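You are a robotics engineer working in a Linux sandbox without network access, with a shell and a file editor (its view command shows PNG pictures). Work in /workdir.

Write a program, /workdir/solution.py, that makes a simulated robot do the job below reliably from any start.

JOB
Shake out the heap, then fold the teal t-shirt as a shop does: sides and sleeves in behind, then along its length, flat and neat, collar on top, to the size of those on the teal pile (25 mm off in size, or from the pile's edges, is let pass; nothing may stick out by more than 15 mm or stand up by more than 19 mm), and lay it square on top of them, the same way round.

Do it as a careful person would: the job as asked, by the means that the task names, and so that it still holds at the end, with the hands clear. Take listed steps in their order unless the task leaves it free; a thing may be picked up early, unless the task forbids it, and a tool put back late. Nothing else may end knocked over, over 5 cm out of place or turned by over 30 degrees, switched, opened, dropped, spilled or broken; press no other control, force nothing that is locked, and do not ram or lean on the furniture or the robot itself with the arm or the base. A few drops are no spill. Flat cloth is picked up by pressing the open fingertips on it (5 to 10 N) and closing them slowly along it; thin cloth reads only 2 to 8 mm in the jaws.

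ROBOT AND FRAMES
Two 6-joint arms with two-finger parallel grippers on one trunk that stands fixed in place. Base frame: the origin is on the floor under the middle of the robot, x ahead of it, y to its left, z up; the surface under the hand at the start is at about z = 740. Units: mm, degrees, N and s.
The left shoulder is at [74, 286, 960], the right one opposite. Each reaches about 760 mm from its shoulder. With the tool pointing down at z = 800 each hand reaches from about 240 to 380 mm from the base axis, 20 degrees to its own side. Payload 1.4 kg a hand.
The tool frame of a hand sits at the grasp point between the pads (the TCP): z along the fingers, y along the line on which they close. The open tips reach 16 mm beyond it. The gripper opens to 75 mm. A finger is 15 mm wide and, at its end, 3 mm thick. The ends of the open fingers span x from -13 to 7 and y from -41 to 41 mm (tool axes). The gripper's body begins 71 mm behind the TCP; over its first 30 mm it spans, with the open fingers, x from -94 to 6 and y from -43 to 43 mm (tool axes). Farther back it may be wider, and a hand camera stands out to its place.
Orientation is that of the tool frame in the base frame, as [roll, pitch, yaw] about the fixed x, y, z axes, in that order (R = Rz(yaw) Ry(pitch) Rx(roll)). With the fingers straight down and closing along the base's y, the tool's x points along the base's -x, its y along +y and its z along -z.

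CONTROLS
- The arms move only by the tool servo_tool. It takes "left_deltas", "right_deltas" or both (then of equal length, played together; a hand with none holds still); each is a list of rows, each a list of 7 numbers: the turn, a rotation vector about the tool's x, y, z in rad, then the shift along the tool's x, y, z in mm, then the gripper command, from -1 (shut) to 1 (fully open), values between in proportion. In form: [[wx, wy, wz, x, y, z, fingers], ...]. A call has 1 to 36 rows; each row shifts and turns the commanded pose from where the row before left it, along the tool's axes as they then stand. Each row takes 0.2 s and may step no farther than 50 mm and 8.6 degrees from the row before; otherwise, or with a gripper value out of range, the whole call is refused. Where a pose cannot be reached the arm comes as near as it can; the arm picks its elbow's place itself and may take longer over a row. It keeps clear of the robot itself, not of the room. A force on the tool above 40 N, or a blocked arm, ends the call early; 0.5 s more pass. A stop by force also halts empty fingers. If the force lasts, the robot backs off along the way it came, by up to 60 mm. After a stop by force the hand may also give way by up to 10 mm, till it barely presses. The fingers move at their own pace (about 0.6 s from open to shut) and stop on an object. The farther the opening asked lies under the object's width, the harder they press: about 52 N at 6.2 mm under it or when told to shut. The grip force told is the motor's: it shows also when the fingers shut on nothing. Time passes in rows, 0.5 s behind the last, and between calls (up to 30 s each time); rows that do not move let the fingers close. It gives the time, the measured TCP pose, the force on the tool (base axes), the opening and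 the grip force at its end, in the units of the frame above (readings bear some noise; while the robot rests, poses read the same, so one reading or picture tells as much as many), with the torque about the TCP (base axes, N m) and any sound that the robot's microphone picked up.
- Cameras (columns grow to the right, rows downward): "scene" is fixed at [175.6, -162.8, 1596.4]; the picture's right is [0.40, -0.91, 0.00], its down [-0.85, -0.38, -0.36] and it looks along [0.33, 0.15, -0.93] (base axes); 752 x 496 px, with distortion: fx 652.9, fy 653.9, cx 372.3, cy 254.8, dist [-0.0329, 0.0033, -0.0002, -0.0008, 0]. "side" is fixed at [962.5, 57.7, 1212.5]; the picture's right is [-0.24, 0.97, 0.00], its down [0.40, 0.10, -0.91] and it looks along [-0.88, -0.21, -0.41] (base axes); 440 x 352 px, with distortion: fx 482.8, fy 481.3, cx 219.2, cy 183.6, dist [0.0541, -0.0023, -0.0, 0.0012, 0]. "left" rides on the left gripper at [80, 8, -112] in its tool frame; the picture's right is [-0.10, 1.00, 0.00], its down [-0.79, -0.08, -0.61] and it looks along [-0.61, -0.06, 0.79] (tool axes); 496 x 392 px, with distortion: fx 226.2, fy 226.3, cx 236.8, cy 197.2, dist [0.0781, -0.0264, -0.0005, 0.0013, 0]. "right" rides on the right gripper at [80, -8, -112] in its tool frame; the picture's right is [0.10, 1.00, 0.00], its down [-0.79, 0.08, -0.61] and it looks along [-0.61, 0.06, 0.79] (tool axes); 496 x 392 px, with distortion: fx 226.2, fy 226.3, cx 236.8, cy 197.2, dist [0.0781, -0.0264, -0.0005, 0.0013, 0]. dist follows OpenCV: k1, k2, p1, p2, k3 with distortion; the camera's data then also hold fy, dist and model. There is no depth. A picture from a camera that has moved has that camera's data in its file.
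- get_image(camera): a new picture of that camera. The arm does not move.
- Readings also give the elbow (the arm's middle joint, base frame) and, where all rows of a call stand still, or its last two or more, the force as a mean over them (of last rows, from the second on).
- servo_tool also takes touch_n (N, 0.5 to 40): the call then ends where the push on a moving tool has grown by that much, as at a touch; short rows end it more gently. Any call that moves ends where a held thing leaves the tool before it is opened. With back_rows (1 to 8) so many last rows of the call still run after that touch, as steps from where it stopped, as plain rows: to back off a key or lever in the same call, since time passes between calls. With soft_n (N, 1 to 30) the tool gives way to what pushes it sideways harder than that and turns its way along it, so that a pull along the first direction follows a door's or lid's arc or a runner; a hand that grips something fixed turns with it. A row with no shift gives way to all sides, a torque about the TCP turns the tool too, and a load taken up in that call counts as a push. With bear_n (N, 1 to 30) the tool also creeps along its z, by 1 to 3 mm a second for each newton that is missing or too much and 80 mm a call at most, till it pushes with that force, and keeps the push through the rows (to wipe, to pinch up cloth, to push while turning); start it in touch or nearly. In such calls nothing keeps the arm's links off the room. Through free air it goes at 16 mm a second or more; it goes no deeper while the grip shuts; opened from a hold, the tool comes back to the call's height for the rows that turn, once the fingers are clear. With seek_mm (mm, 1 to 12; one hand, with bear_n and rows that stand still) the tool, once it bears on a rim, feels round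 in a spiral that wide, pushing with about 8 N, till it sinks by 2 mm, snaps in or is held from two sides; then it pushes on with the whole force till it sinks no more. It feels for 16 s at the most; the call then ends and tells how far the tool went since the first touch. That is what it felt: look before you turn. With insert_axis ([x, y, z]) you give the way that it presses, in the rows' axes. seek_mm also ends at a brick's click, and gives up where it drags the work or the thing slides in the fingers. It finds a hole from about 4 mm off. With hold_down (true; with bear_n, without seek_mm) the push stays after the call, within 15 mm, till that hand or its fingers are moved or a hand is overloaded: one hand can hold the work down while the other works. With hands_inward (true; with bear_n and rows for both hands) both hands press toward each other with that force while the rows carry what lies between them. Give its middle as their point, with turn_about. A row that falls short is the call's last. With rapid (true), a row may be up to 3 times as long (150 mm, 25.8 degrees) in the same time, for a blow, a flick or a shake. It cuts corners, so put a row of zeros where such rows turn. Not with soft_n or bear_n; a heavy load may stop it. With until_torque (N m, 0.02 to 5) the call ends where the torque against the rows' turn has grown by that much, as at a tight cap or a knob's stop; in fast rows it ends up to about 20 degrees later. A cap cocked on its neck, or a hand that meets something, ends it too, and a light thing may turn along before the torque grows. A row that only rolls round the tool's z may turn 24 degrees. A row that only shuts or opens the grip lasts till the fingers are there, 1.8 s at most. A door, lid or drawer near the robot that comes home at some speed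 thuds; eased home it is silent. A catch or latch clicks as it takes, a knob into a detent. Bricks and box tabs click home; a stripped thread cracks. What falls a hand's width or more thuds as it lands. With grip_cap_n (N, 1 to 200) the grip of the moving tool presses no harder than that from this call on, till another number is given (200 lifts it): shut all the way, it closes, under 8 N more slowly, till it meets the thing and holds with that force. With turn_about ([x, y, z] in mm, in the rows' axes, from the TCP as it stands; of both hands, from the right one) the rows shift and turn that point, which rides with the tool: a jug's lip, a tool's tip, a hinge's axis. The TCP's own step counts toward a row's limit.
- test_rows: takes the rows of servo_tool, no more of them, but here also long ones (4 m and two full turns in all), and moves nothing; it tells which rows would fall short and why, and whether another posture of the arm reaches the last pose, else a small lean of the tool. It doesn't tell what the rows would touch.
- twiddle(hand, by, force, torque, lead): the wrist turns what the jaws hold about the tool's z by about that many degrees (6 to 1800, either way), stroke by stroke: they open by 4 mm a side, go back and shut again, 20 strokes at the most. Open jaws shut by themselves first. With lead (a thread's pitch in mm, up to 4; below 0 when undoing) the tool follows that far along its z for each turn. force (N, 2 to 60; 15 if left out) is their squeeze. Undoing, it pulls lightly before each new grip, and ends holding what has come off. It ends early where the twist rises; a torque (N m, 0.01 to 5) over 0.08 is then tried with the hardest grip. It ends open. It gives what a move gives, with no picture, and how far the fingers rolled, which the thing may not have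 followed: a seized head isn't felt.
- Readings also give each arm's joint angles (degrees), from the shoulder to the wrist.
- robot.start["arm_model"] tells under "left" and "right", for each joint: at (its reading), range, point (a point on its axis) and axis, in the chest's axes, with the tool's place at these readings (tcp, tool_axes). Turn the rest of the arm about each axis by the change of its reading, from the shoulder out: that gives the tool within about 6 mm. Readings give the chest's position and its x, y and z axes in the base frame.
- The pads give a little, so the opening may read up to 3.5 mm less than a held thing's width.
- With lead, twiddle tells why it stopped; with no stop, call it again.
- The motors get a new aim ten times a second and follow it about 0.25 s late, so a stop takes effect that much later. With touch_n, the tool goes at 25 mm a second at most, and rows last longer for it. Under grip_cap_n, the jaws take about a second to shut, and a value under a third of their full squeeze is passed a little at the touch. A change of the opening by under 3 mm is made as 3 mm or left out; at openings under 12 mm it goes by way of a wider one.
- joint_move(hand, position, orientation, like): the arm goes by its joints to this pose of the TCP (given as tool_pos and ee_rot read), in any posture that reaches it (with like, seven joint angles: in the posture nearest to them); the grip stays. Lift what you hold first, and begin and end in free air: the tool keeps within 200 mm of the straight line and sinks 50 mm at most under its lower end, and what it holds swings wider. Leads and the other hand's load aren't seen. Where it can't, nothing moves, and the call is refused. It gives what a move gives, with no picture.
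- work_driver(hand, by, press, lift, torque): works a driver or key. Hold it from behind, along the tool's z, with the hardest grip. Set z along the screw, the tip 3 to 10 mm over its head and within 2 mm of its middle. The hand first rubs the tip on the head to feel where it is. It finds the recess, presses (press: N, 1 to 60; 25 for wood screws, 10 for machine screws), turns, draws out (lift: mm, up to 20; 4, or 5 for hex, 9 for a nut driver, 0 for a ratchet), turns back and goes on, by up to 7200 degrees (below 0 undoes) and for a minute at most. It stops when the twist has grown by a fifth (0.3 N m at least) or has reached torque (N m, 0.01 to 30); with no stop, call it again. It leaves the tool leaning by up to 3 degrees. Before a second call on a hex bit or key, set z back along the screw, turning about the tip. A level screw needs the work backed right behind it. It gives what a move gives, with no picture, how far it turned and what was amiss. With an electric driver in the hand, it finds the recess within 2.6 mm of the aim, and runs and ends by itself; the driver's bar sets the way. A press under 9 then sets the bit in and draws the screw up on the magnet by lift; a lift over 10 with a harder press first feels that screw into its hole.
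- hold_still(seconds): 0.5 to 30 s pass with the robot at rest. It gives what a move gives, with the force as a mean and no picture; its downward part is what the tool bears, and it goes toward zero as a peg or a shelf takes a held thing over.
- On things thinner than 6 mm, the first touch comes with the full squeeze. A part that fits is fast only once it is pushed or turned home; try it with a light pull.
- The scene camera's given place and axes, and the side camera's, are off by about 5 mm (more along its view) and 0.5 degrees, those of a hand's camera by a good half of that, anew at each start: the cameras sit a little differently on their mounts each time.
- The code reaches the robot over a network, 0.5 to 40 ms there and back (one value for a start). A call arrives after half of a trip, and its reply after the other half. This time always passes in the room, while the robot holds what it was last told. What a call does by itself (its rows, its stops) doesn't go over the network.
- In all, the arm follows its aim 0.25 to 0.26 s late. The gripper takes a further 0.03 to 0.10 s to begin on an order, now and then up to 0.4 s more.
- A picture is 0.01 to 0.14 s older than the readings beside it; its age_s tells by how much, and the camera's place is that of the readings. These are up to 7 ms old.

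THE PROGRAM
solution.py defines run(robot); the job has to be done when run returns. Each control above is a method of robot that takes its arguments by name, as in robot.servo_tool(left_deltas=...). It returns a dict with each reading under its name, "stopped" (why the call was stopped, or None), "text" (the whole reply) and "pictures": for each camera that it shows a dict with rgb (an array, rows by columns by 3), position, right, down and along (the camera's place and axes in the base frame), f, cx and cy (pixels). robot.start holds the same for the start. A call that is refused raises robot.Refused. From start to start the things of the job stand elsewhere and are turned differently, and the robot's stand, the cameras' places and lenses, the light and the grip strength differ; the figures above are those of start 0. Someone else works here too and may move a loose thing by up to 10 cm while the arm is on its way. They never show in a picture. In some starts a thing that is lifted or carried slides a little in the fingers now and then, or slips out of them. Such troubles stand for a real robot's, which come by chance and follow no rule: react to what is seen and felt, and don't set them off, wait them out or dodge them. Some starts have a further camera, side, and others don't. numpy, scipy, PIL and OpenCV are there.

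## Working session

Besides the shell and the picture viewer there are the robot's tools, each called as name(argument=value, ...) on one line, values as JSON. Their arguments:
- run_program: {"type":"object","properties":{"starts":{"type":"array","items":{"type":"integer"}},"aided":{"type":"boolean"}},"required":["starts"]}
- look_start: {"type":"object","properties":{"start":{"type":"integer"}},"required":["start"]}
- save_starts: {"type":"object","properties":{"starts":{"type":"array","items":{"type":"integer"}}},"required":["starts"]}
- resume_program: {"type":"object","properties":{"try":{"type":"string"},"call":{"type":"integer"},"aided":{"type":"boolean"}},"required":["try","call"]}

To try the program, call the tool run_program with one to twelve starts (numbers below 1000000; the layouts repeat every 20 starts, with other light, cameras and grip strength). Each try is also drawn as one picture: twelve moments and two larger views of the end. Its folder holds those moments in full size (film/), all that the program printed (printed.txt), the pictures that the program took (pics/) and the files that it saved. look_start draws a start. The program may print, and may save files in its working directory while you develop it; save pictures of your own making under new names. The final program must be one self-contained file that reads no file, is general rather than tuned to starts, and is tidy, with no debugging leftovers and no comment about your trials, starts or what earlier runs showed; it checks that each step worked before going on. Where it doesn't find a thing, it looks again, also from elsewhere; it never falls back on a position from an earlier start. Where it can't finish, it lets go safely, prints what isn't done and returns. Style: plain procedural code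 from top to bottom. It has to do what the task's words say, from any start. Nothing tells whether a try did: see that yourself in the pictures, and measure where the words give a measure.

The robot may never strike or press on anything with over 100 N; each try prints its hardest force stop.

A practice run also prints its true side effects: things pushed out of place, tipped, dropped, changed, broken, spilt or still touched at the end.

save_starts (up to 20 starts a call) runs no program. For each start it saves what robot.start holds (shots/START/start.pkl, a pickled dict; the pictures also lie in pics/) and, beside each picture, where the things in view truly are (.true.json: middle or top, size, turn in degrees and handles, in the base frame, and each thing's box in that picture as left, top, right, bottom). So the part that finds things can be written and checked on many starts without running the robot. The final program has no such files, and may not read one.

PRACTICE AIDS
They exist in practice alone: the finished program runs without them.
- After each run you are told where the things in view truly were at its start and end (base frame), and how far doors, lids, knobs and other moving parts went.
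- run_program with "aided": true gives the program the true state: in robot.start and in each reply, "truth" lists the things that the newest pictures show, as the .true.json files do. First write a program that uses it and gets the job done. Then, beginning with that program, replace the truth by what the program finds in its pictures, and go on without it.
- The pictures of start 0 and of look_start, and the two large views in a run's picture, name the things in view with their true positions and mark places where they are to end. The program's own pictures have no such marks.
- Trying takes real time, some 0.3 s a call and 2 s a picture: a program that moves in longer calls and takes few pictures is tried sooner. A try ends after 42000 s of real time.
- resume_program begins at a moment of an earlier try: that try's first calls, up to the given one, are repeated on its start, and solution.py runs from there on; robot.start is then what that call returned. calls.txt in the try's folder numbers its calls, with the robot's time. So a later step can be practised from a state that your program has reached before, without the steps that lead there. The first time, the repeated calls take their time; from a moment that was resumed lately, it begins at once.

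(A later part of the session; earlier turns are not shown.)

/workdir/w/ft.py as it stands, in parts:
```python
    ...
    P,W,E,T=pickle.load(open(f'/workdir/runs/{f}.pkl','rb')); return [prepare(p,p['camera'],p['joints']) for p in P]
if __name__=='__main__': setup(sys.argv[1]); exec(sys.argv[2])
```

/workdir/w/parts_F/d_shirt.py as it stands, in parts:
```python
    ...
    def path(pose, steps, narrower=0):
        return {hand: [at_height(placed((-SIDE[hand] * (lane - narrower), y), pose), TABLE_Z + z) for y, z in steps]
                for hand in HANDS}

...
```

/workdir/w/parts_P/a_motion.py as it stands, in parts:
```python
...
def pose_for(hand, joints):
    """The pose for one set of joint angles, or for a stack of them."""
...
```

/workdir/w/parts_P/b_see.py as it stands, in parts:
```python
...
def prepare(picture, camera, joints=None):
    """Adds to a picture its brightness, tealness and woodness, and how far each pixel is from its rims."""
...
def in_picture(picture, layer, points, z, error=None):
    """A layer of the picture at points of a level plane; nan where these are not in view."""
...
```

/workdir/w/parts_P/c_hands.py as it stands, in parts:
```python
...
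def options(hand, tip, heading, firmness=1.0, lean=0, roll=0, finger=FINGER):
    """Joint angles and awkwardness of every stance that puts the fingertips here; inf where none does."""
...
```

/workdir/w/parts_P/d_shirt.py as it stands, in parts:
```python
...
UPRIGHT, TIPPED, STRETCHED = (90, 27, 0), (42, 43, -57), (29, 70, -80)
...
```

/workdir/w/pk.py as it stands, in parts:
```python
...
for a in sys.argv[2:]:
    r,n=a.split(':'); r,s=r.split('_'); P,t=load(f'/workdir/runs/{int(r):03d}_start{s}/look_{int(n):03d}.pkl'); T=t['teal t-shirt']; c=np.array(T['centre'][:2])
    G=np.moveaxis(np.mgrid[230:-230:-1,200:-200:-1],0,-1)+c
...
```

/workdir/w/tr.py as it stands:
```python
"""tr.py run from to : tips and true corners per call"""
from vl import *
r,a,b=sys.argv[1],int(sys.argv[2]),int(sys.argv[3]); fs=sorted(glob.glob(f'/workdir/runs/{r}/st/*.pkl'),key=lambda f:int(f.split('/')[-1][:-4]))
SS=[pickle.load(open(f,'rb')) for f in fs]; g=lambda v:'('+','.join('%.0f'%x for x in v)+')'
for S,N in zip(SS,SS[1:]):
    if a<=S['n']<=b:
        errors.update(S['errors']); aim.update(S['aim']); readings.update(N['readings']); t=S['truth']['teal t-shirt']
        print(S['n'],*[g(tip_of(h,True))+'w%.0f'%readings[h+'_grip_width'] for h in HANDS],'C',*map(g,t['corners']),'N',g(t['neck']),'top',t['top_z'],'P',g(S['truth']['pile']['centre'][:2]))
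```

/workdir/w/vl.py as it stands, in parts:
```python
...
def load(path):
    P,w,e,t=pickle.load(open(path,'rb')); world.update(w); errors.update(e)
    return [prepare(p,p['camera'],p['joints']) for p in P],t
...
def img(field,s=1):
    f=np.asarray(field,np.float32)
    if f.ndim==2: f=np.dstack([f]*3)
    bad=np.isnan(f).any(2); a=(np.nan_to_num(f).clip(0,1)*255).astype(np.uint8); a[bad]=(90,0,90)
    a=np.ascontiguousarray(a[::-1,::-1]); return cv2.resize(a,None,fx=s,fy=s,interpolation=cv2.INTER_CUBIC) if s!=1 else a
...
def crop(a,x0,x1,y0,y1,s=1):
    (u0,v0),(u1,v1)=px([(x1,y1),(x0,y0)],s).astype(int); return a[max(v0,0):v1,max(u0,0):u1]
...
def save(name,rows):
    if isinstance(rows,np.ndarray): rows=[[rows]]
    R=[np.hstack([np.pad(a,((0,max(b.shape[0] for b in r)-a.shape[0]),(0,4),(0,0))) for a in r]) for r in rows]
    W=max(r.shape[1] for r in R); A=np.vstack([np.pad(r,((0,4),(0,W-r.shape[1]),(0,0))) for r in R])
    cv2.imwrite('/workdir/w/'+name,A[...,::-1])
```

View /workdir/w/o2.png

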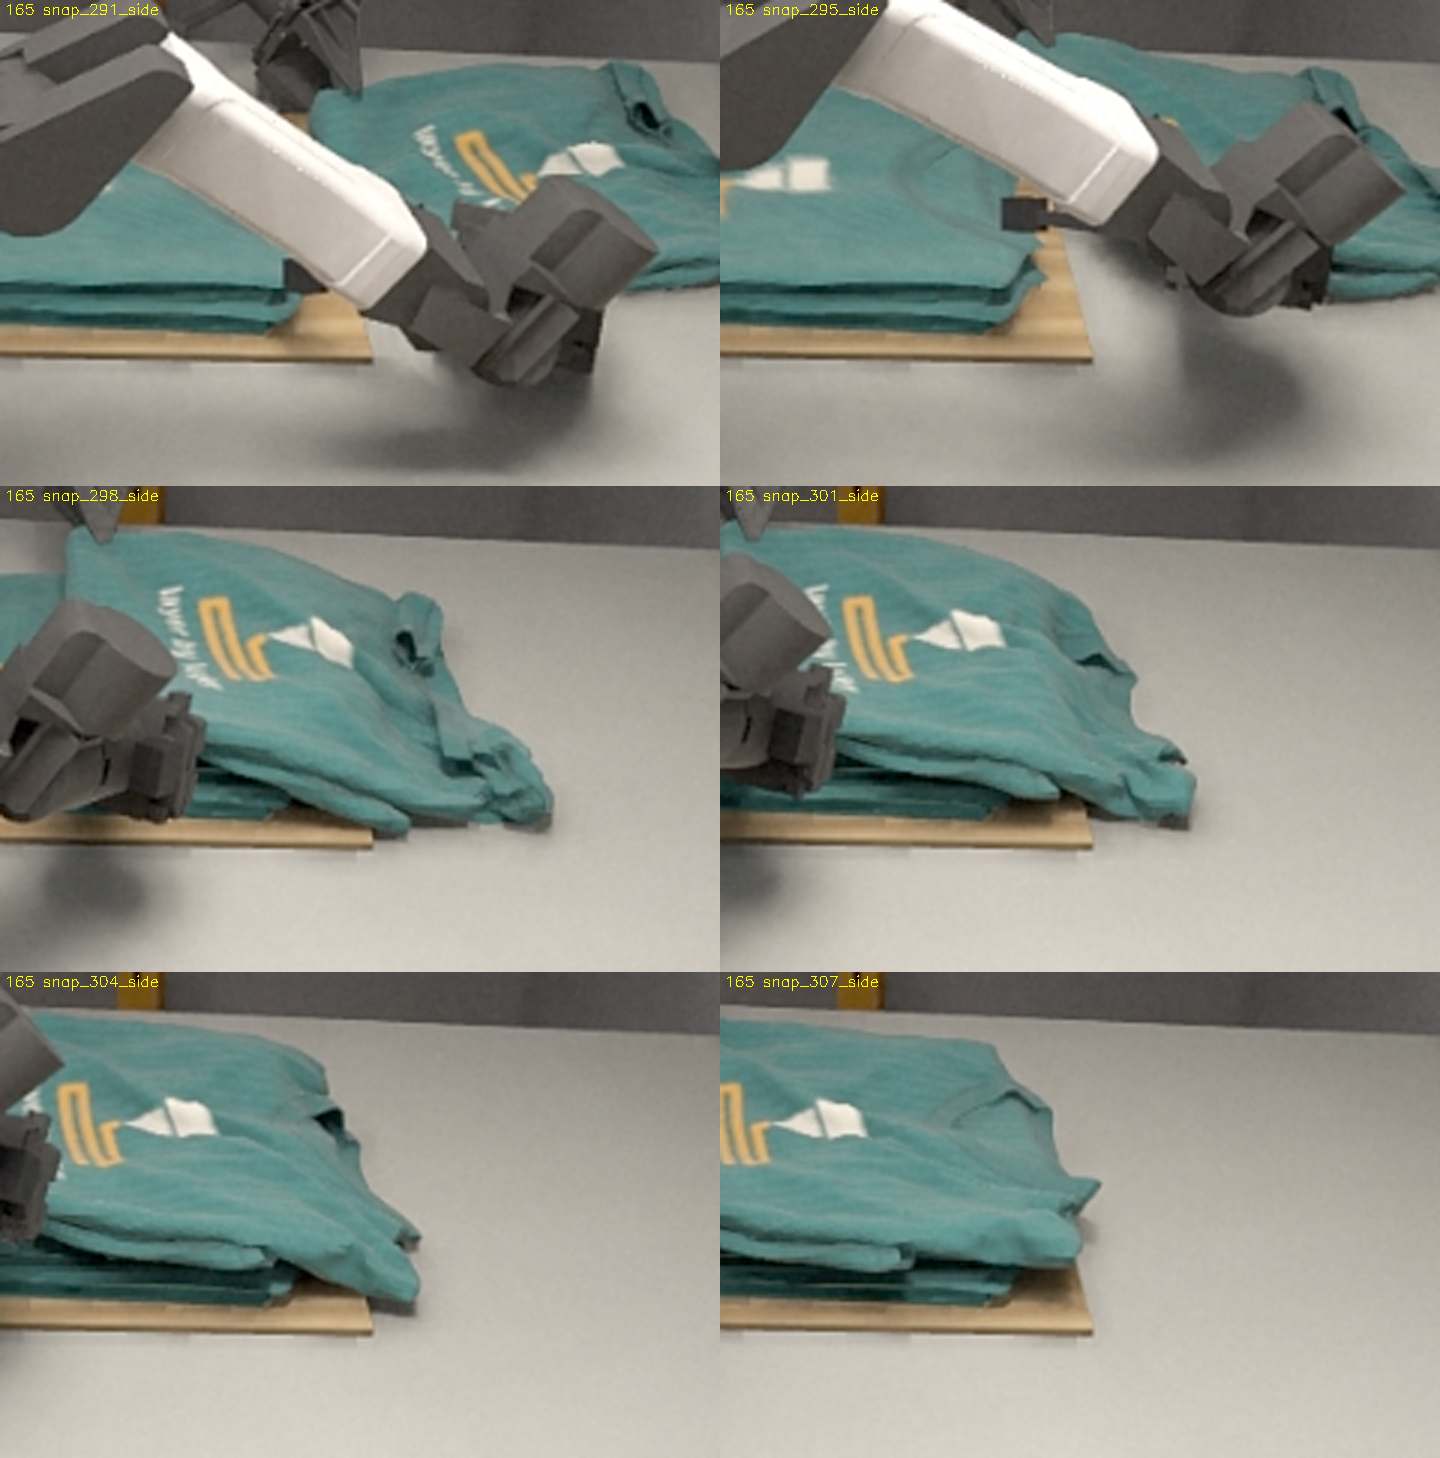

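```bash
cd /workdir/w; cat vl.py | head -30; cat > /tmp/r1.py <<'E'
import sys; sys.path.insert(0,'/workdir/w/parts')
from d_shirt import *
world.update(table=np.array([600,-300,0.]),board=np.array([400,-650,0.]))
def best(hand,tip,h,f,lean,roll):
    j,c=options(hand,np.array(tip,float),h,f,lean,roll); i=np.unravel_index(c.argmin(),c.shape)
    z=pose_for(hand,j[i])[1][:,2]
    return '%5.1f(%3.0f)'%(c[i],np.degrees(np.arctan2(z[0],-z[2]))) if np.isfinite(c[i]) else '    -     '
for style in [UPRIGHT,(75,28,-17),(60,33,-35),TIPPED,STRETCHED]:
    print(style)
    for y in (80,120,160):
        for z in (27,120):
            print('  ',y,z,*[f'{x}:'+best('left',(x,y,740+z),-style[0],1,*style[1:]) for x in (280,300,320,620,640,660,680,700,720,740,760)])
E
python3 /tmp/r1.py
```

```text
import sys,pickle; sys.path.insert(0,'/workdir/w'); sys.path.insert(0,'/workdir/w/parts')
import numpy as np, cv2, glob, importlib, os
for f in sorted(glob.glob('/workdir/w/parts/?_*.py')): exec('from %s import *'%os.path.basename(f)[:-3])
np.set_printoptions(precision=1,suppress=True,linewidth=200,legacy='1.25')
def load(path):
    P,w,e,t=pickle.load(open(path,'rb')); world.update(w); errors.update(e)
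    return [prepare(p,p['camera'],p['joints']) for p in P],t
def px(p,s=1): # map image: x up, y left
    c=(np.asarray(p,float)[...,:2]-MAP_ORIGIN)/CELL
    return np.stack([(MAP_XY.shape[1]-1-c[...,1])*s,(MAP_XY.shape[0]-1-c[...,0])*s],-1)
def img(field,s=1):
    f=np.asarray(field,np.float32)
    if f.ndim==2: f=np.dstack([f]*3)
    bad=np.isnan(f).any(2); a=(np.nan_to_num(f).clip(0,1)*255).astype(np.uint8); a[bad]=(90,0,90)
    a=np.ascontiguousarray(a[::-1,::-1]); return cv2.resize(a,None,fx=s,fy=s,interpolation=cv2.INTER_CUBIC) if s!=1 else a
def colour(P,z=743,s=1,gain=1.5): return img(chart(P,'colour',z).clip(0,9)**0.7*gain*0.7,s)
def line(a,pts,c=(255,0,0),s=1,closed=False): cv2.polylines(a,[(px(pts,s)*8+(s-1)*4).round().astype(np.int32)],closed,c,1,cv2.LINE_AA,3)
def dot(a,p,c=(255,0,0),s=1,r=3): cv2.circle(a,tuple((px(p,s)+(s-1)/2).round().astype(int)),r,c,1)
def crop(a,x0,x1,y0,y1,s=1):
    (u0,v0),(u1,v1)=px([(x1,y1),(x0,y0)],s).astype(int); return a[max(v0,0):v1,max(u0,0):u1]
def truthdots(a,t,s=1):
    sh=t.get('teal t-shirt')
    if sh and 'own_corners' in sh:
        for p in sh['own_corners']: dot(a,p,(255,255,0),s)
def save(name,rows):
    if isinstance(rows,np.ndarray): rows=[[rows]]
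    R=[np.hstack([np.pad(a,((0,max(b.shape[0] for b in r)-a.shape[0]),(0,4),(0,0))) for a in r]) for r in rows]
    W=max(r.shape[1] for r in R); A=np.vstack([np.pad(r,((0,4),(0,W-r.shape[1]),(0,0))) for r in R])
    cv2.imwrite('/workdir/w/'+name,A[...,::-1])
(90, 27, 0)
   80 27 280:  0.0( -0) 300:  0.0(  0) 320:  0.0(  0) 620:  2.0( 15) 640:  3.1( 21) 660:  4.5( 27) 680:  6.4( 32) 700:  9.0( 38) 720: 13.4( 47) 740:    -      760:    -     
   80 120 280:  0.0( -0) 300:  0.0(  0) 320:  0.0(  0) 620:  3.1( 21) 640:  4.5( 27) 660:  6.0( 29) 680:  7.7( 35) 700:  9.9( 41) 720: 12.5( 50) 740: 15.3( 56) 760: 18.8( 63)
   120 27 280:  0.0( -0) 300:  0.0( -0) 320:  0.0(  0) 620:  1.6( 14) 640:  2.6( 19) 660:  4.2( 24) 680:  6.1( 32) 700:  8.0( 38) 720: 10.7( 43) 740:    -      760:    -     
   120 120 280:  0.0( -0) 300:  0.0( -0) 320:  0.0(  0) 620:  2.6( 17) 640:  3.8( 24) 660:  5.3( 29) 680:  7.1( 35) 700:  9.1( 41) 720: 11.3( 47) 740: 14.0( 53) 760: 17.5( 60)
   160 27 280:  0.0(  0) 300:  0.0( -0) 320:  0.0( -0) 620:  1.3( 13) 640:  2.6( 19) 660:  3.8( 24) 680:  5.5( 30) 700:  7.6( 36) 720: 10.2( 43) 740: 14.9( 48) 760:    -     
   160 120 280:  0.0(  0) 300:  0.0( -0) 320:  0.0( -0) 620:  2.3( 17) 640:  3.8( 23) 660:  5.3( 29) 680:  7.1( 35) 700:  9.1( 41) 720: 11.3( 47) 740: 13.8( 53) 760: 16.6( 58)
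(75, 28, -17)
   80 27 280:  0.0(  8) 300:  0.0(  8) 320:  0.0(  8) 620:  0.3( 13) 640:  1.0( 20) 660:  1.9( 24) 680:  3.2( 30) 700:  5.0( 38) 720:  7.0( 44) 740:    -      760:    -     
   80 120 280:  0.0(  8) 300:  0.0(  8) 320:  0.0(  8) 620:  0.9( 17) 640:  1.8( 21) 660:  2.9( 30) 680:  4.3( 36) 700:  5.9( 41) 720:  8.0( 47) 740: 10.3( 53) 760: 13.6( 60)
   120 27 280:  0.0(  8) 300:  0.0(  8) 320:  0.0(  8) 620:  0.1( 11) 640:  0.7( 17) 660:  1.4( 22) 680:  2.9( 30) 700:  4.3( 35) 720:  6.1( 41) 740:  8.8( 48) 760:    -     
   120 120 280:  0.0(  8) 300:  0.0(  8) 320:  0.0(  8) 620:  0.7( 17) 640:  1.4( 22) 660:  2.4( 27) 680:  3.6( 33) 700:  5.2( 38) 720:  7.0( 44) 740:  9.4( 51) 760: 12.4( 56)
   160 27 280:  0.1(  8) 300:  0.0(  8) 320:  0.0(  8) 620:  0.1(  8) 640:  0.4( 15) 660:  1.4( 22) 680:  2.4( 27) 700:  3.8( 33) 720:  5.8( 40) 740:  7.8( 47) 760: 15.3( 53)
   160 120 280:  0.0(  8) 300:  0.0(  8) 320:  0.0(  8) 620:  0.4( 15) 640:  1.1( 20) 660:  2.3( 24) 680:  3.6( 33) 700:  5.0( 38) 720:  6.7( 43) 740:  8.9( 50) 760: 11.4( 55)
(60, 33, -35)
   80 27 280:  0.8( 16) 300:  0.0( 18) 320:  0.0( 18) 620:  0.0( 18) 640:  0.0( 18) 660:  0.1( 23) 680:  0.6( 27) 700:  1.6( 35) 720:  2.8( 41) 740:  4.8( 47) 760:    -     
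   80 120 280:  0.8( 16) 300:  0.0( 18) 320:  0.0( 18) 620:  0.0( 18) 640:  0.1( 23) 660:  0.5( 27) 680:  1.2( 33) 700:  2.1( 38) 720:  3.6( 44) 740:  5.2( 50) 760:  7.7( 56)
   120 27 280:  0.8( 16) 300:  0.1( 16) 320:  0.0( 18) 620:  0.0( 18) 640:  0.0( 18) 660:  0.1( 20) 680:  0.4( 25) 700:  1.2( 32) 720:  2.2( 38) 740:  3.9( 44) 760:  6.4( 52)
   120 120 280:  0.8( 16) 300:  0.0( 18) 320:  0.0( 18) 620:  0.0( 18) 640:  0.1( 20) 660:  0.3( 25) 680:  0.8( 30) 700:  1.7( 35) 720:  2.8( 41) 740:  4.6( 47) 760:  6.6( 55)
   160 27 280:  1.0( 11) 300:  0.4( 14) 320:  0.1( 16) 620:  0.0( 18) 640:  0.0( 18) 660:  0.0( 18) 680:  0.3( 25) 700:  0.8( 30) 720:  1.9( 36) 740:  3.3( 43) 760:  5.4( 50)
   160 120 280:  0.8( 16) 300:  0.0( 18) 320:  0.0( 18) 620:  0.0( 18) 640:  0.0( 18) 660:  0.2( 23) 680:  0.7( 27) 700:  1.5( 33) 720:  2.6( 40) 740:  4.1( 47) 760:  5.9( 52)
(42, 43, -57)
   80 27 280:  4.9( 16) 300:  1.8( 21) 320:  0.2( 33) 620:  0.0( 34) 640:  0.0( 34) 660:  0.0( 34) 680:  0.0( 34) 700:  0.0( 34) 720:  0.2( 40) 740:  0.7( 45) 760:  2.1( 54)
   80 120 280:  4.9( 16) 300:  1.8( 21) 320:  0.1( 32) 620:  0.0( 34) 640:  0.0( 34) 660:  0.0( 34) 680:  0.0( 34) 700:  0.0( 37) 720:  0.3( 42) 740:  0.9( 46) 760:  2.1( 54)
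   120 27 280:  4.9( 16) 300:  1.8( 21) 320:  0.9( 27) 620:  0.0( 34) 640:  0.0( 34) 660:  0.0( 34) 680:  0.0( 34) 700:  0.0( 34) 720:  0.0( 37) 740:  0.3( 42) 760:  1.2( 49)
   120 120 280:  4.9( 16) 300:  1.8( 21) 320:  0.1( 31) 620:  0.0( 34) 640:  0.0( 34) 660:  0.0( 34) 680:  0.0( 34) 700:  0.0( 34) 720:  0.1( 39) 740:  0.5( 45) 760:  1.4( 51)
   160 27 280:  4.9( 16) 300:  2.4( 22) 320:  1.7( 25) 620:  0.0( 34) 640:  0.0( 34) 660:  0.0( 34) 680:  0.0( 34) 700:  0.0( 34) 720:  0.0( 34) 740:  0.2( 40) 760:  0.9( 46)
   160 120 280:  4.9( 16) 300:  1.8( 21) 320:  0.4( 28) 620:  0.0( 34) 640:  0.0( 34) 660:  0.0( 34) 680:  0.0( 34) 700:  0.0( 34) 720:  0.0( 37) 740:  0.4( 42) 760:  1.0( 48)
(29, 70, -80)
   80 27 280: 20.7( 21) 300: 13.5( 33) 320:  8.3( 44) 620:  0.0( 66) 640:  0.0( 66) 660:  0.0( 66) 680:  0.0( 66) 700:  0.0( 66) 720:  0.0( 66) 740:  0.0( 66) 760:  0.0( 66)
   80 120 280: 16.6( 41) 300: 12.3( 48) 320:  8.0( 52) 620:  0.0( 66) 640:  0.0( 66) 660:  0.0( 66) 680:  0.0( 66) 700:  0.0( 66) 720:  0.0( 66) 740:  0.0( 66) 760:  0.0( 66)
   120 27 280: 20.7( 21) 300: 13.5( 33) 320:  8.3( 44) 620:  0.0( 66) 640:  0.0( 66) 660:  0.0( 66) 680:  0.0( 66) 700:  0.0( 66) 720:  0.0( 66) 740:  0.0( 66) 760:  0.0( 66)
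   120 120 280: 16.6( 41) 300: 12.3( 48) 320:  8.0( 52) 620:  0.0( 66) 640:  0.0( 66) 660:  0.0( 66) 680:  0.0( 66) 700:  0.0( 66) 720:  0.0( 66) 740:  0.0( 66) 760:  0.0( 66)
   160 27 280: 20.1(-69) 300: 13.5( 33) 320:  8.3( 44) 620:  0.0( 66) 640:  0.0( 66) 660:  0.0( 66) 680:  0.0( 66) 700:  0.0( 66) 720:  0.0( 66) 740:  0.0( 66) 760:  0.0( 66)
   160 120 280: 15.3(-71) 300: 12.3( 48) 320:  8.0( 52) 620:  0.0( 66) 640:  0.0( 66) 660:  0.0( 66) 680:  0.0( 66) 700:  0.0( 66) 720:  0.0( 66) 740:  0.0( 66) 760:  0.0( 66)
```

```bash
cd /workdir; grep -n "MARK\|stroke\|lane" runs/077_start130/log.txt | cut -c1-150; ls runs/077_start130/snap* | sed 's/.*snap_//' | tr '\n' ' '; cd w; python3 tr.py 077_start130 150 205
```

```text
14:MARK cal 22 11:20:37
29:MARK make_room 34 11:21:14
41:MARK take_heap 46 11:24:05
103:MARK take_shoulders 84 11:37:53
156:MARK take_one_side 116 11:49:58
179:MARK fold_sides 132 11:52:13
197:MARK swing_round 147 11:54:18
207:lane 129.5 {'left': -648.0, 'right': -638.5} [825.9 240.  -48.6] [772.5 265.4 -39.7] 260.5
230:stroke -435.0 [711.3 191.8 -39.7] [761.2  98.1 -94. ]
240:stroke -125.0 [571.9 133.5 -87.2]
246:MARK fold_length 191 12:02:14
258:MARK scan1 204 12:02:31
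296:MARK push_away 250 12:07:39
338:MARK bring_board 293 12:10:02
090_side.png 096_side.png 110_side.png 113_side.png 166_side.png 167_scene.png 169_side.png 170_scene.png 172_side.png 173_scene.png 177_side.png 178_scene.png 180_side.png 181_scene.png 183_side.png 184_scene.png 187_side.png 188_scene.png 231_side.png 232_scene.png 234_side.png 235_scene.png 238_side.png 239_scene.png 241_side.png 242_scene.png 245_side.png 246_scene.png 248_side.png 249_scene.png 151 (383,98,1186)w0 (444,-527,1086)w0 C (673,339,743) (255,-76,746) (443,-278,762) (875,198,744) N (349,-205,742) top 807.0 P (456,-581)
154 (338,259,1097)w0 (346,-304,1105)w0 C (673,339,743) (255,-76,746) (443,-278,762) (875,198,744) N (349,-205,742) top 807.0 P (456,-581)
155 (253,-94,820)w45 (440,-279,816)w45 C (673,339,743) (255,-76,746) (443,-278,762) (875,198,744) N (349,-205,742) top 807.0 P (456,-581)
156 (254,-90,766)w45 (439,-280,765)w45 C (673,339,743) (255,-76,746) (449,-275,756) (875,198,744) N (349,-206,742) top 807.0 P (456,-581)
157 (258,-95,751)w45 (435,-280,743)w45 C (673,339,743) (258,-80,744) (441,-272,751) (875,198,744) N (350,-207,742) top 807.0 P (456,-581)
158 (258,-95,751)w45 (435,-280,743)w45 C (673,339,743) (258,-80,744) (441,-272,751) (875,198,744) N (350,-207,742) top 807.0 P (456,-581)
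159 (265,-97,752)w0 (429,-282,743)w2 C (673,339,743) (254,-87,743) (427,-275,750) (875,198,744) N (347,-211,742) top 808.0 P (456,-581)
160 (261,-101,752)w52 (429,-282,743)w2 C (673,339,743) (267,-80,744) (427,-275,750) (875,198,744) N (346,-208,742) top 807.0 P (456,-581)
161 (254,-84,759)w52 (429,-282,743)w2 C (673,339,743) (259,-70,743) (427,-275,750) (875,198,744) N (345,-206,742) top 807.0 P (456,-581)
162 (263,-99,751)w52 (429,-282,743)w2 C (673,339,743) (265,-85,744) (427,-275,750) (875,198,744) N (346,-209,742) top 808.0 P (456,-581)
163 (262,-99,752)w52 (429,-282,743)w2 C (673,339,743) (265,-85,745) (427,-275,750) (875,198,744) N (346,-209,742) top 808.0 P (456,-581)
164 (266,-101,752)w2 (429,-282,743)w2 C (674,339,742) (258,-99,740) (427,-275,750) (875,197,744) N (347,-216,742) top 808.0 P (456,-581)
165 (393,11,799)w2 (592,-153,800)w2 C (674,339,742) (343,-22,772) (531,-201,761) (875,197,744) N (510,-69,790) top 819.0 P (456,-581)
168 (403,2,759)w2 (598,-153,757)w2 C (674,339,742) (350,-21,756) (539,-197,764) (875,197,744) N (510,-79,777) top 804.0 P (456,-581)
171 (337,253,752)w2 (314,-10,744)w1 C (283,266,754) (256,8,763) (789,2,745) (764,248,743) N (322,107,775) top 796.0 P (456,-581)
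174 (337,250,757)w2 (315,-10,747)w1 C (283,267,755) (256,9,763) (789,2,745) (764,248,743) N (322,107,776) top 797.0 P (456,-581)
176 (635,263,801)w2 (649,9,804)w1 C (420,256,769) (420,-14,758) (789,2,744) (765,247,742) N (631,113,817) top 846.0 P (456,-581)
179 (642,262,758)w2 (655,7,751)w1 C (425,256,771) (423,-14,761) (790,1,744) (765,247,743) N (653,114,780) top 795.0 P (456,-581)
182 (446,259,751)w2 (452,-7,748)w1 C (257,263,769) (243,-5,757) (593,-38,746) (615,209,748) N (443,112,770) top 782.0 P (456,-581)
185 (446,258,758)w2 (454,-6,754)w1 C (257,263,769) (243,-5,757) (593,-38,745) (615,209,748) N (444,112,772) top 782.0 P (456,-581)
186 (635,264,772)w2 (646,9,770)w1 C (342,260,764) (325,-10,759) (659,14,768) (634,271,751) N (621,113,781) top 806.0 P (456,-581)
189 (634,264,773)w41 (648,10,772)w41 C (341,260,764) (325,-10,759) (667,5,747) (652,267,762) N (670,120,742) top 781.0 P (456,-581)
190 (342,260,1101)w41 (348,-303,1107)w41 C (341,260,764) (325,-10,759) (667,5,747) (652,267,762) N (670,120,742) top 781.0 P (456,-581)
191 (342,260,1101)w41 (348,-303,1107)w41 C (341,260,764) (325,-10,759) (667,5,747) (652,267,762) N (670,120,742) top 781.0 P (456,-581)
192 (351,-66,892)w0 (348,-303,1107)w41 C (341,260,764) (325,-10,759) (667,5,747) (652,267,762) N (670,120,742) top 781.0 P (456,-581)
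194 (460,-64,895)w0 (348,-302,1107)w41 C (341,260,764) (325,-10,759) (667,5,747) (652,267,762) N (670,120,742) top 781.0 P (456,-581)
196 (570,-63,896)w0 (348,-302,1107)w41 C (341,260,764) (325,-10,759) (667,5,747) (652,267,762) N (670,120,742) top 781.0 P (456,-581)
198 (574,80,897)w0 (348,-302,1107)w41 C (341,260,764) (325,-10,759) (667,5,747) (652,267,762) N (670,120,742) top 781.0 P (456,-581)
200 (463,78,886)w0 (348,-302,1107)w41 C (341,260,764) (325,-10,759) (667,5,747) (652,267,762) N (670,120,742) top 781.0 P (456,-581)
202 (336,256,1102)w0 (348,-302,1107)w41 C (341,260,764) (325,-10,759) (667,5,747) (652,267,762) N (670,120,742) top 781.0 P (456,-581)
204 (336,256,1102)w0 (348,-302,1107)w41 C (341,260,764) (325,-10,759) (667,5,747) (652,267,762) N (670,120,742) top 781.0 P (456,-581)
205 (473,161,1031)w0 (357,-109,1102)w0 C (341,260,764) (325,-10,759) (667,5,747) (652,267,762) N (670,120,742) top 781.0 P (456,-581)
```

```bash
cd /workdir/w; cat > sc.py <<'E'
"""sc.py z run:n,n ... : rectified scene snaps -> o.png"""
from vl import *
def scene(run,n):
    r,s=run.split('_'); d=f'/workdir/runs/{int(r):03d}_start{s}'
    cal=glob.glob(f'/workdir/runs/*_start{s}/cal.pkl')[0]
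    p=dict(pickle.load(open(cal,'rb'))[0][0]); S=pickle.load(open(sorted(glob.glob(d+'/st/*.pkl'),key=lambda f:abs(int(f.split('/')[-1][:-4])-n))[0],'rb'))
    errors.update(S['errors']); world.update(S['world']); aim.update(S['aim'])
    p['rgb']=cv2.imread(f'{d}/snap_{n:03d}_scene.png')[...,::-1]
    return prepare(p,'scene')
if __name__=='__main__':
    z=float(sys.argv[1]); T=[]
    for a in sys.argv[2:]:
        run,ns=a.split(':')
        for n in ns.split(','):
            p=scene(run,int(n)); im=img(in_picture(p,'colour',MAP_XY,z).clip(0,9)**0.7*1.0,2); im=crop(im,200,850,-260,320,2).copy()
            cv2.putText(im,f'{run}:{n}',(2,12),0,0.45,(255,255,0)); T.append(im); print(run,eye(p)[0])
    save('o.png',[T[i:i+4] for i in range(0,len(T),4)])
E
python3 sc.py 760 83_165:172,177,180,183 83_177:173,178,181,184 80_156:170,175,178,181
cat > /tmp/r2.py <<'E'
from vl import *
for f in sorted(glob.glob('/workdir/shots/*/start.pkl'),key=lambda f:int(f.split('/')[-2]))+glob.glob('/workdir/runs/0[78]*/cal.pkl'):
    S=pickle.load(open(f,'rb')); p=prepare(S['pictures']['scene'] if 'start.pkl' in f else S[0][0],'scene')
    ys=np.arange(-400,400,5.)
    o=[]
    for x in (380,450,560):
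        v=np.isfinite(in_picture(p,'light',np.c_[np.full(len(ys),x),ys][None],755))[0]; o.append((ys[v].min(),ys[v].max()) if v.any() else None)
    print(f.split('/')[-2],np.round(p['position']),p['rgb'].shape,round(p['f']),o)
E
PYTHONPATH=. python3 /tmp/r2.py
```

```text
83_165 [ 278.9  104.2 1683.7]
83_165 [ 278.9  104.2 1683.7]
83_165 [ 278.9  104.2 1683.7]
83_165 [ 278.9  104.2 1683.7]
83_177 [ 275.8  -44.  1618.5]
83_177 [ 275.8  -44.  1618.5]
83_177 [ 275.8  -44.  1618.5]
83_177 [ 275.8  -44.  1618.5]
80_156 [ 251.4  103.5 1692.7]
80_156 [ 251.4  103.5 1692.7]
80_156 [ 251.4  103.5 1692.7]
80_156 [ 251.4  103.5 1692.7]Traceback (most recent call last):
  File "/tmp/r2.py", line 1, in <module>
    from vl import *
  File "/workdir/w/vl.py", line 2, in <module>
    import numpy as np, cv2, glob, importlib, os
ModuleNotFoundError: No module named 'cv2'
```

View /workdir/w/o.png

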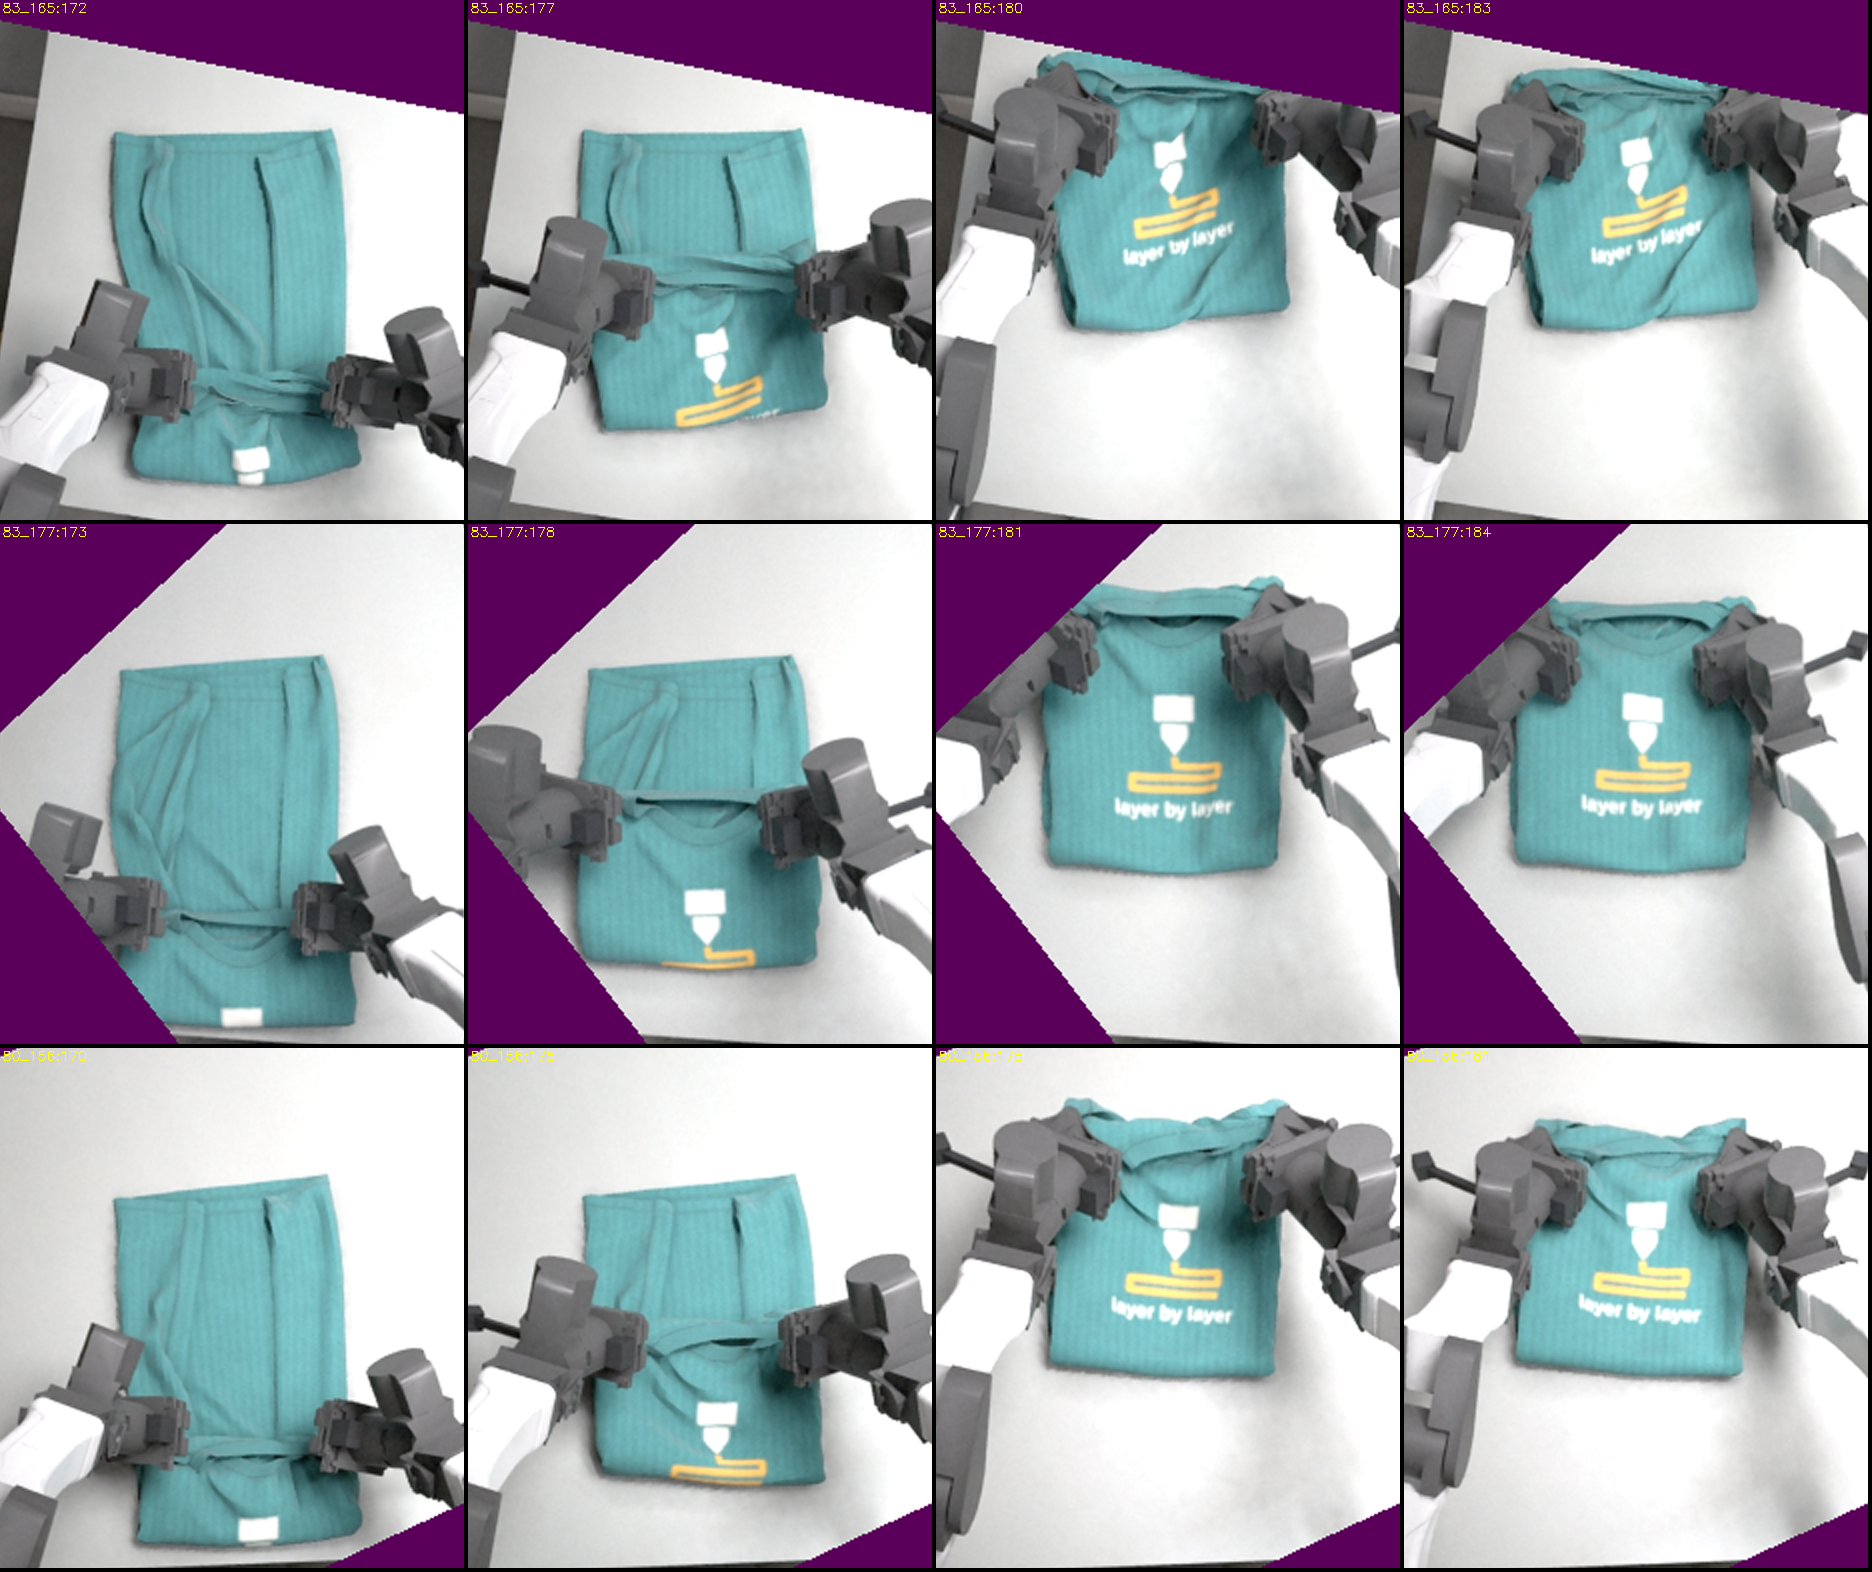

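```bash
cd /workdir/w; cp /tmp/r2.py t_r2.py; python3 t_r2.py | sed 's/\.0//g'
```

```text
0 [ 176. -163. 1596.] (496, 752, 3) 653 [(-400, 395), (-400, 395), (-400, 395)]
1 [  67. -119. 1567.] (496, 752, 3) 653 [(-400, 395), (-400, 395), (-400, 395)]
2 [ 373.  -15. 1704.] (496, 752, 3) 653 [(-190, 395), (-185, 395), (-170, 395)]
3 [  59.   39. 1662.] (496, 752, 3) 653 [(-400, 395), (-400, 395), (-400, 395)]
4 [ 532. -114. 1678.] (496, 752, 3) 593 [(-290, 395), (-260, 395), (-210, 395)]
5 [ 378. -134. 1666.] (496, 752, 3) 653 [(-220, 395), (-215, 395), (-210, 395)]
6 [ 203.   82. 1717.] (496, 752, 3) 653 [(-400, 395), (-400, 395), (-400, 395)]
7 [ 206. -109. 1610.] (496, 752, 3) 653 [(-400, 380), (-400, 385), (-400, 395)]
8 [  90. -125. 1572.] (496, 752, 3) 653 [(-400, 395), (-400, 395), (-400, 395)]
9 [ 346. -156. 1665.] (496, 752, 3) 653 [(-190, 395), (-195, 395), (-200, 395)]
10 [ 216.  106. 1666.] (496, 752, 3) 653 [(-345, 395), (-350, 395), (-315, 395)]
11 [ 103.  -34. 1708.] (496, 752, 3) 653 [(-400, 395), (-400, 395), (-400, 395)]
12 [ 242.  129. 1608.] (496, 752, 3) 653 [(-400, 395), (-400, 395), (-375, 395)]
13 [ 221. -196. 1728.] (496, 752, 3) 473 [(-380, 395), (-400, 395), (-400, 395)]
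14 [ 454.   -6. 1613.] (496, 752, 3) 653 [(-400, 395), (-370, 395), (-100, 395)]
15 [ 532. -173. 1579.] (496, 752, 3) 653 [(-335, 395), (-245, 395), (-100, 395)]
16 [ 237.  115. 1700.] (496, 752, 3) 653 [(-400, 395), (-375, 395), (-335, 395)]
17 [ 231.   20. 1598.] (496, 752, 3) 653 [(-400, 200), (-400, 265), (-400, 340)]
18 [ 237.  -53. 1651.] (496, 752, 3) 653 [(-35, 395), (-70, 395), (-125, 395)]
19 [ 567.  384. 1645.] (496, 752, 3) 653 [(-400, 395), (-400, 395), (-400, 335)]
083_start177 [ 279.  -44. 1614.] (496, 752, 3) 653 [(-400, 225), (-400, 280), (-400, 365)]
079_start133 [ 574.  -41. 1750.] (496, 752, 3) 653 [(-200, 395), (-145, 395), (-65, 395)]
077_start124 [ 336. -163. 1666.] (496, 752, 3) 653 [(-210, 395), (-225, 395), (-255, 395)]
075_start86 [ 251.   11. 1719.] (496, 752, 3) 653 [(-400, 395), (-400, 395), (-400, 395)]
079_start144 [ 223.  126. 1665.] (496, 752, 3) 653 [(-400, 395), (-400, 395), (-400, 395)]
081_start159 [ 149.  166. 1674.] (496, 752, 3) 653 [(-315, 395), (-310, 395), (-300, 395)]
076_start115 [ 136.   -6. 1952.] (496, 752, 3) 653 [(-400, 395), (-400, 395), (-400, 395)]
080_start156 [ 253.  106. 1692.] (496, 752, 3) 653 [(-400, 395), (-385, 395), (-350, 395)]
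072_start81 [ 166.   -2. 1954.] (496, 752, 3) 653 [(-400, 395), (-400, 395), (-400, 395)]
074_start97 [ 161.   40. 1587.] (496, 752, 3) 653 [(-400, 260), (-400, 350), (-400, 320)]
077_start130 [ 215.  -59. 1742.] (496, 752, 3) 604 [(-400, 395), (-400, 395), (-400, 395)]
080_start148 [ 442. -113. 1612.] (496, 752, 3) 653 [(-400, 395), (-340, 395), (-140, 395)]
073_start32 [ 120.  136. 1588.] (496, 752, 3) 653 [(-400, 395), (-400, 395), (-400, 395)]
073_start81 [ 166.   -2. 1954.] (496, 752, 3) 653 [(-400, 395), (-400, 395), (-400, 395)]
083_start165 [ 280.  105. 1684.] (496, 752, 3) 653 [(-400, 395), (-400, 395), (-400, 395)]
075_start97 [ 161.   40. 1587.] (496, 752, 3) 653 [(-400, 260), (-400, 350), (-400, 320)]
072_start92 [ 123.  -59. 1580.] (496, 752, 3) 653 [(-345, 395), (-395, 395), (-355, 395)]
074_start86 [ 251.   11. 1719.] (496, 752, 3) 653 [(-400, 395), (-400, 395), (-400, 395)]
076_start102 [ 456. -129. 1658.] (496, 752, 3) 653 [(-215, 395), (-195, 395), (-165, 395)]
081_start160 [ 112.  -73. 1575.] (496, 752, 3) 653 [(-400, 335), (-400, 335), (-400, 340)]
```

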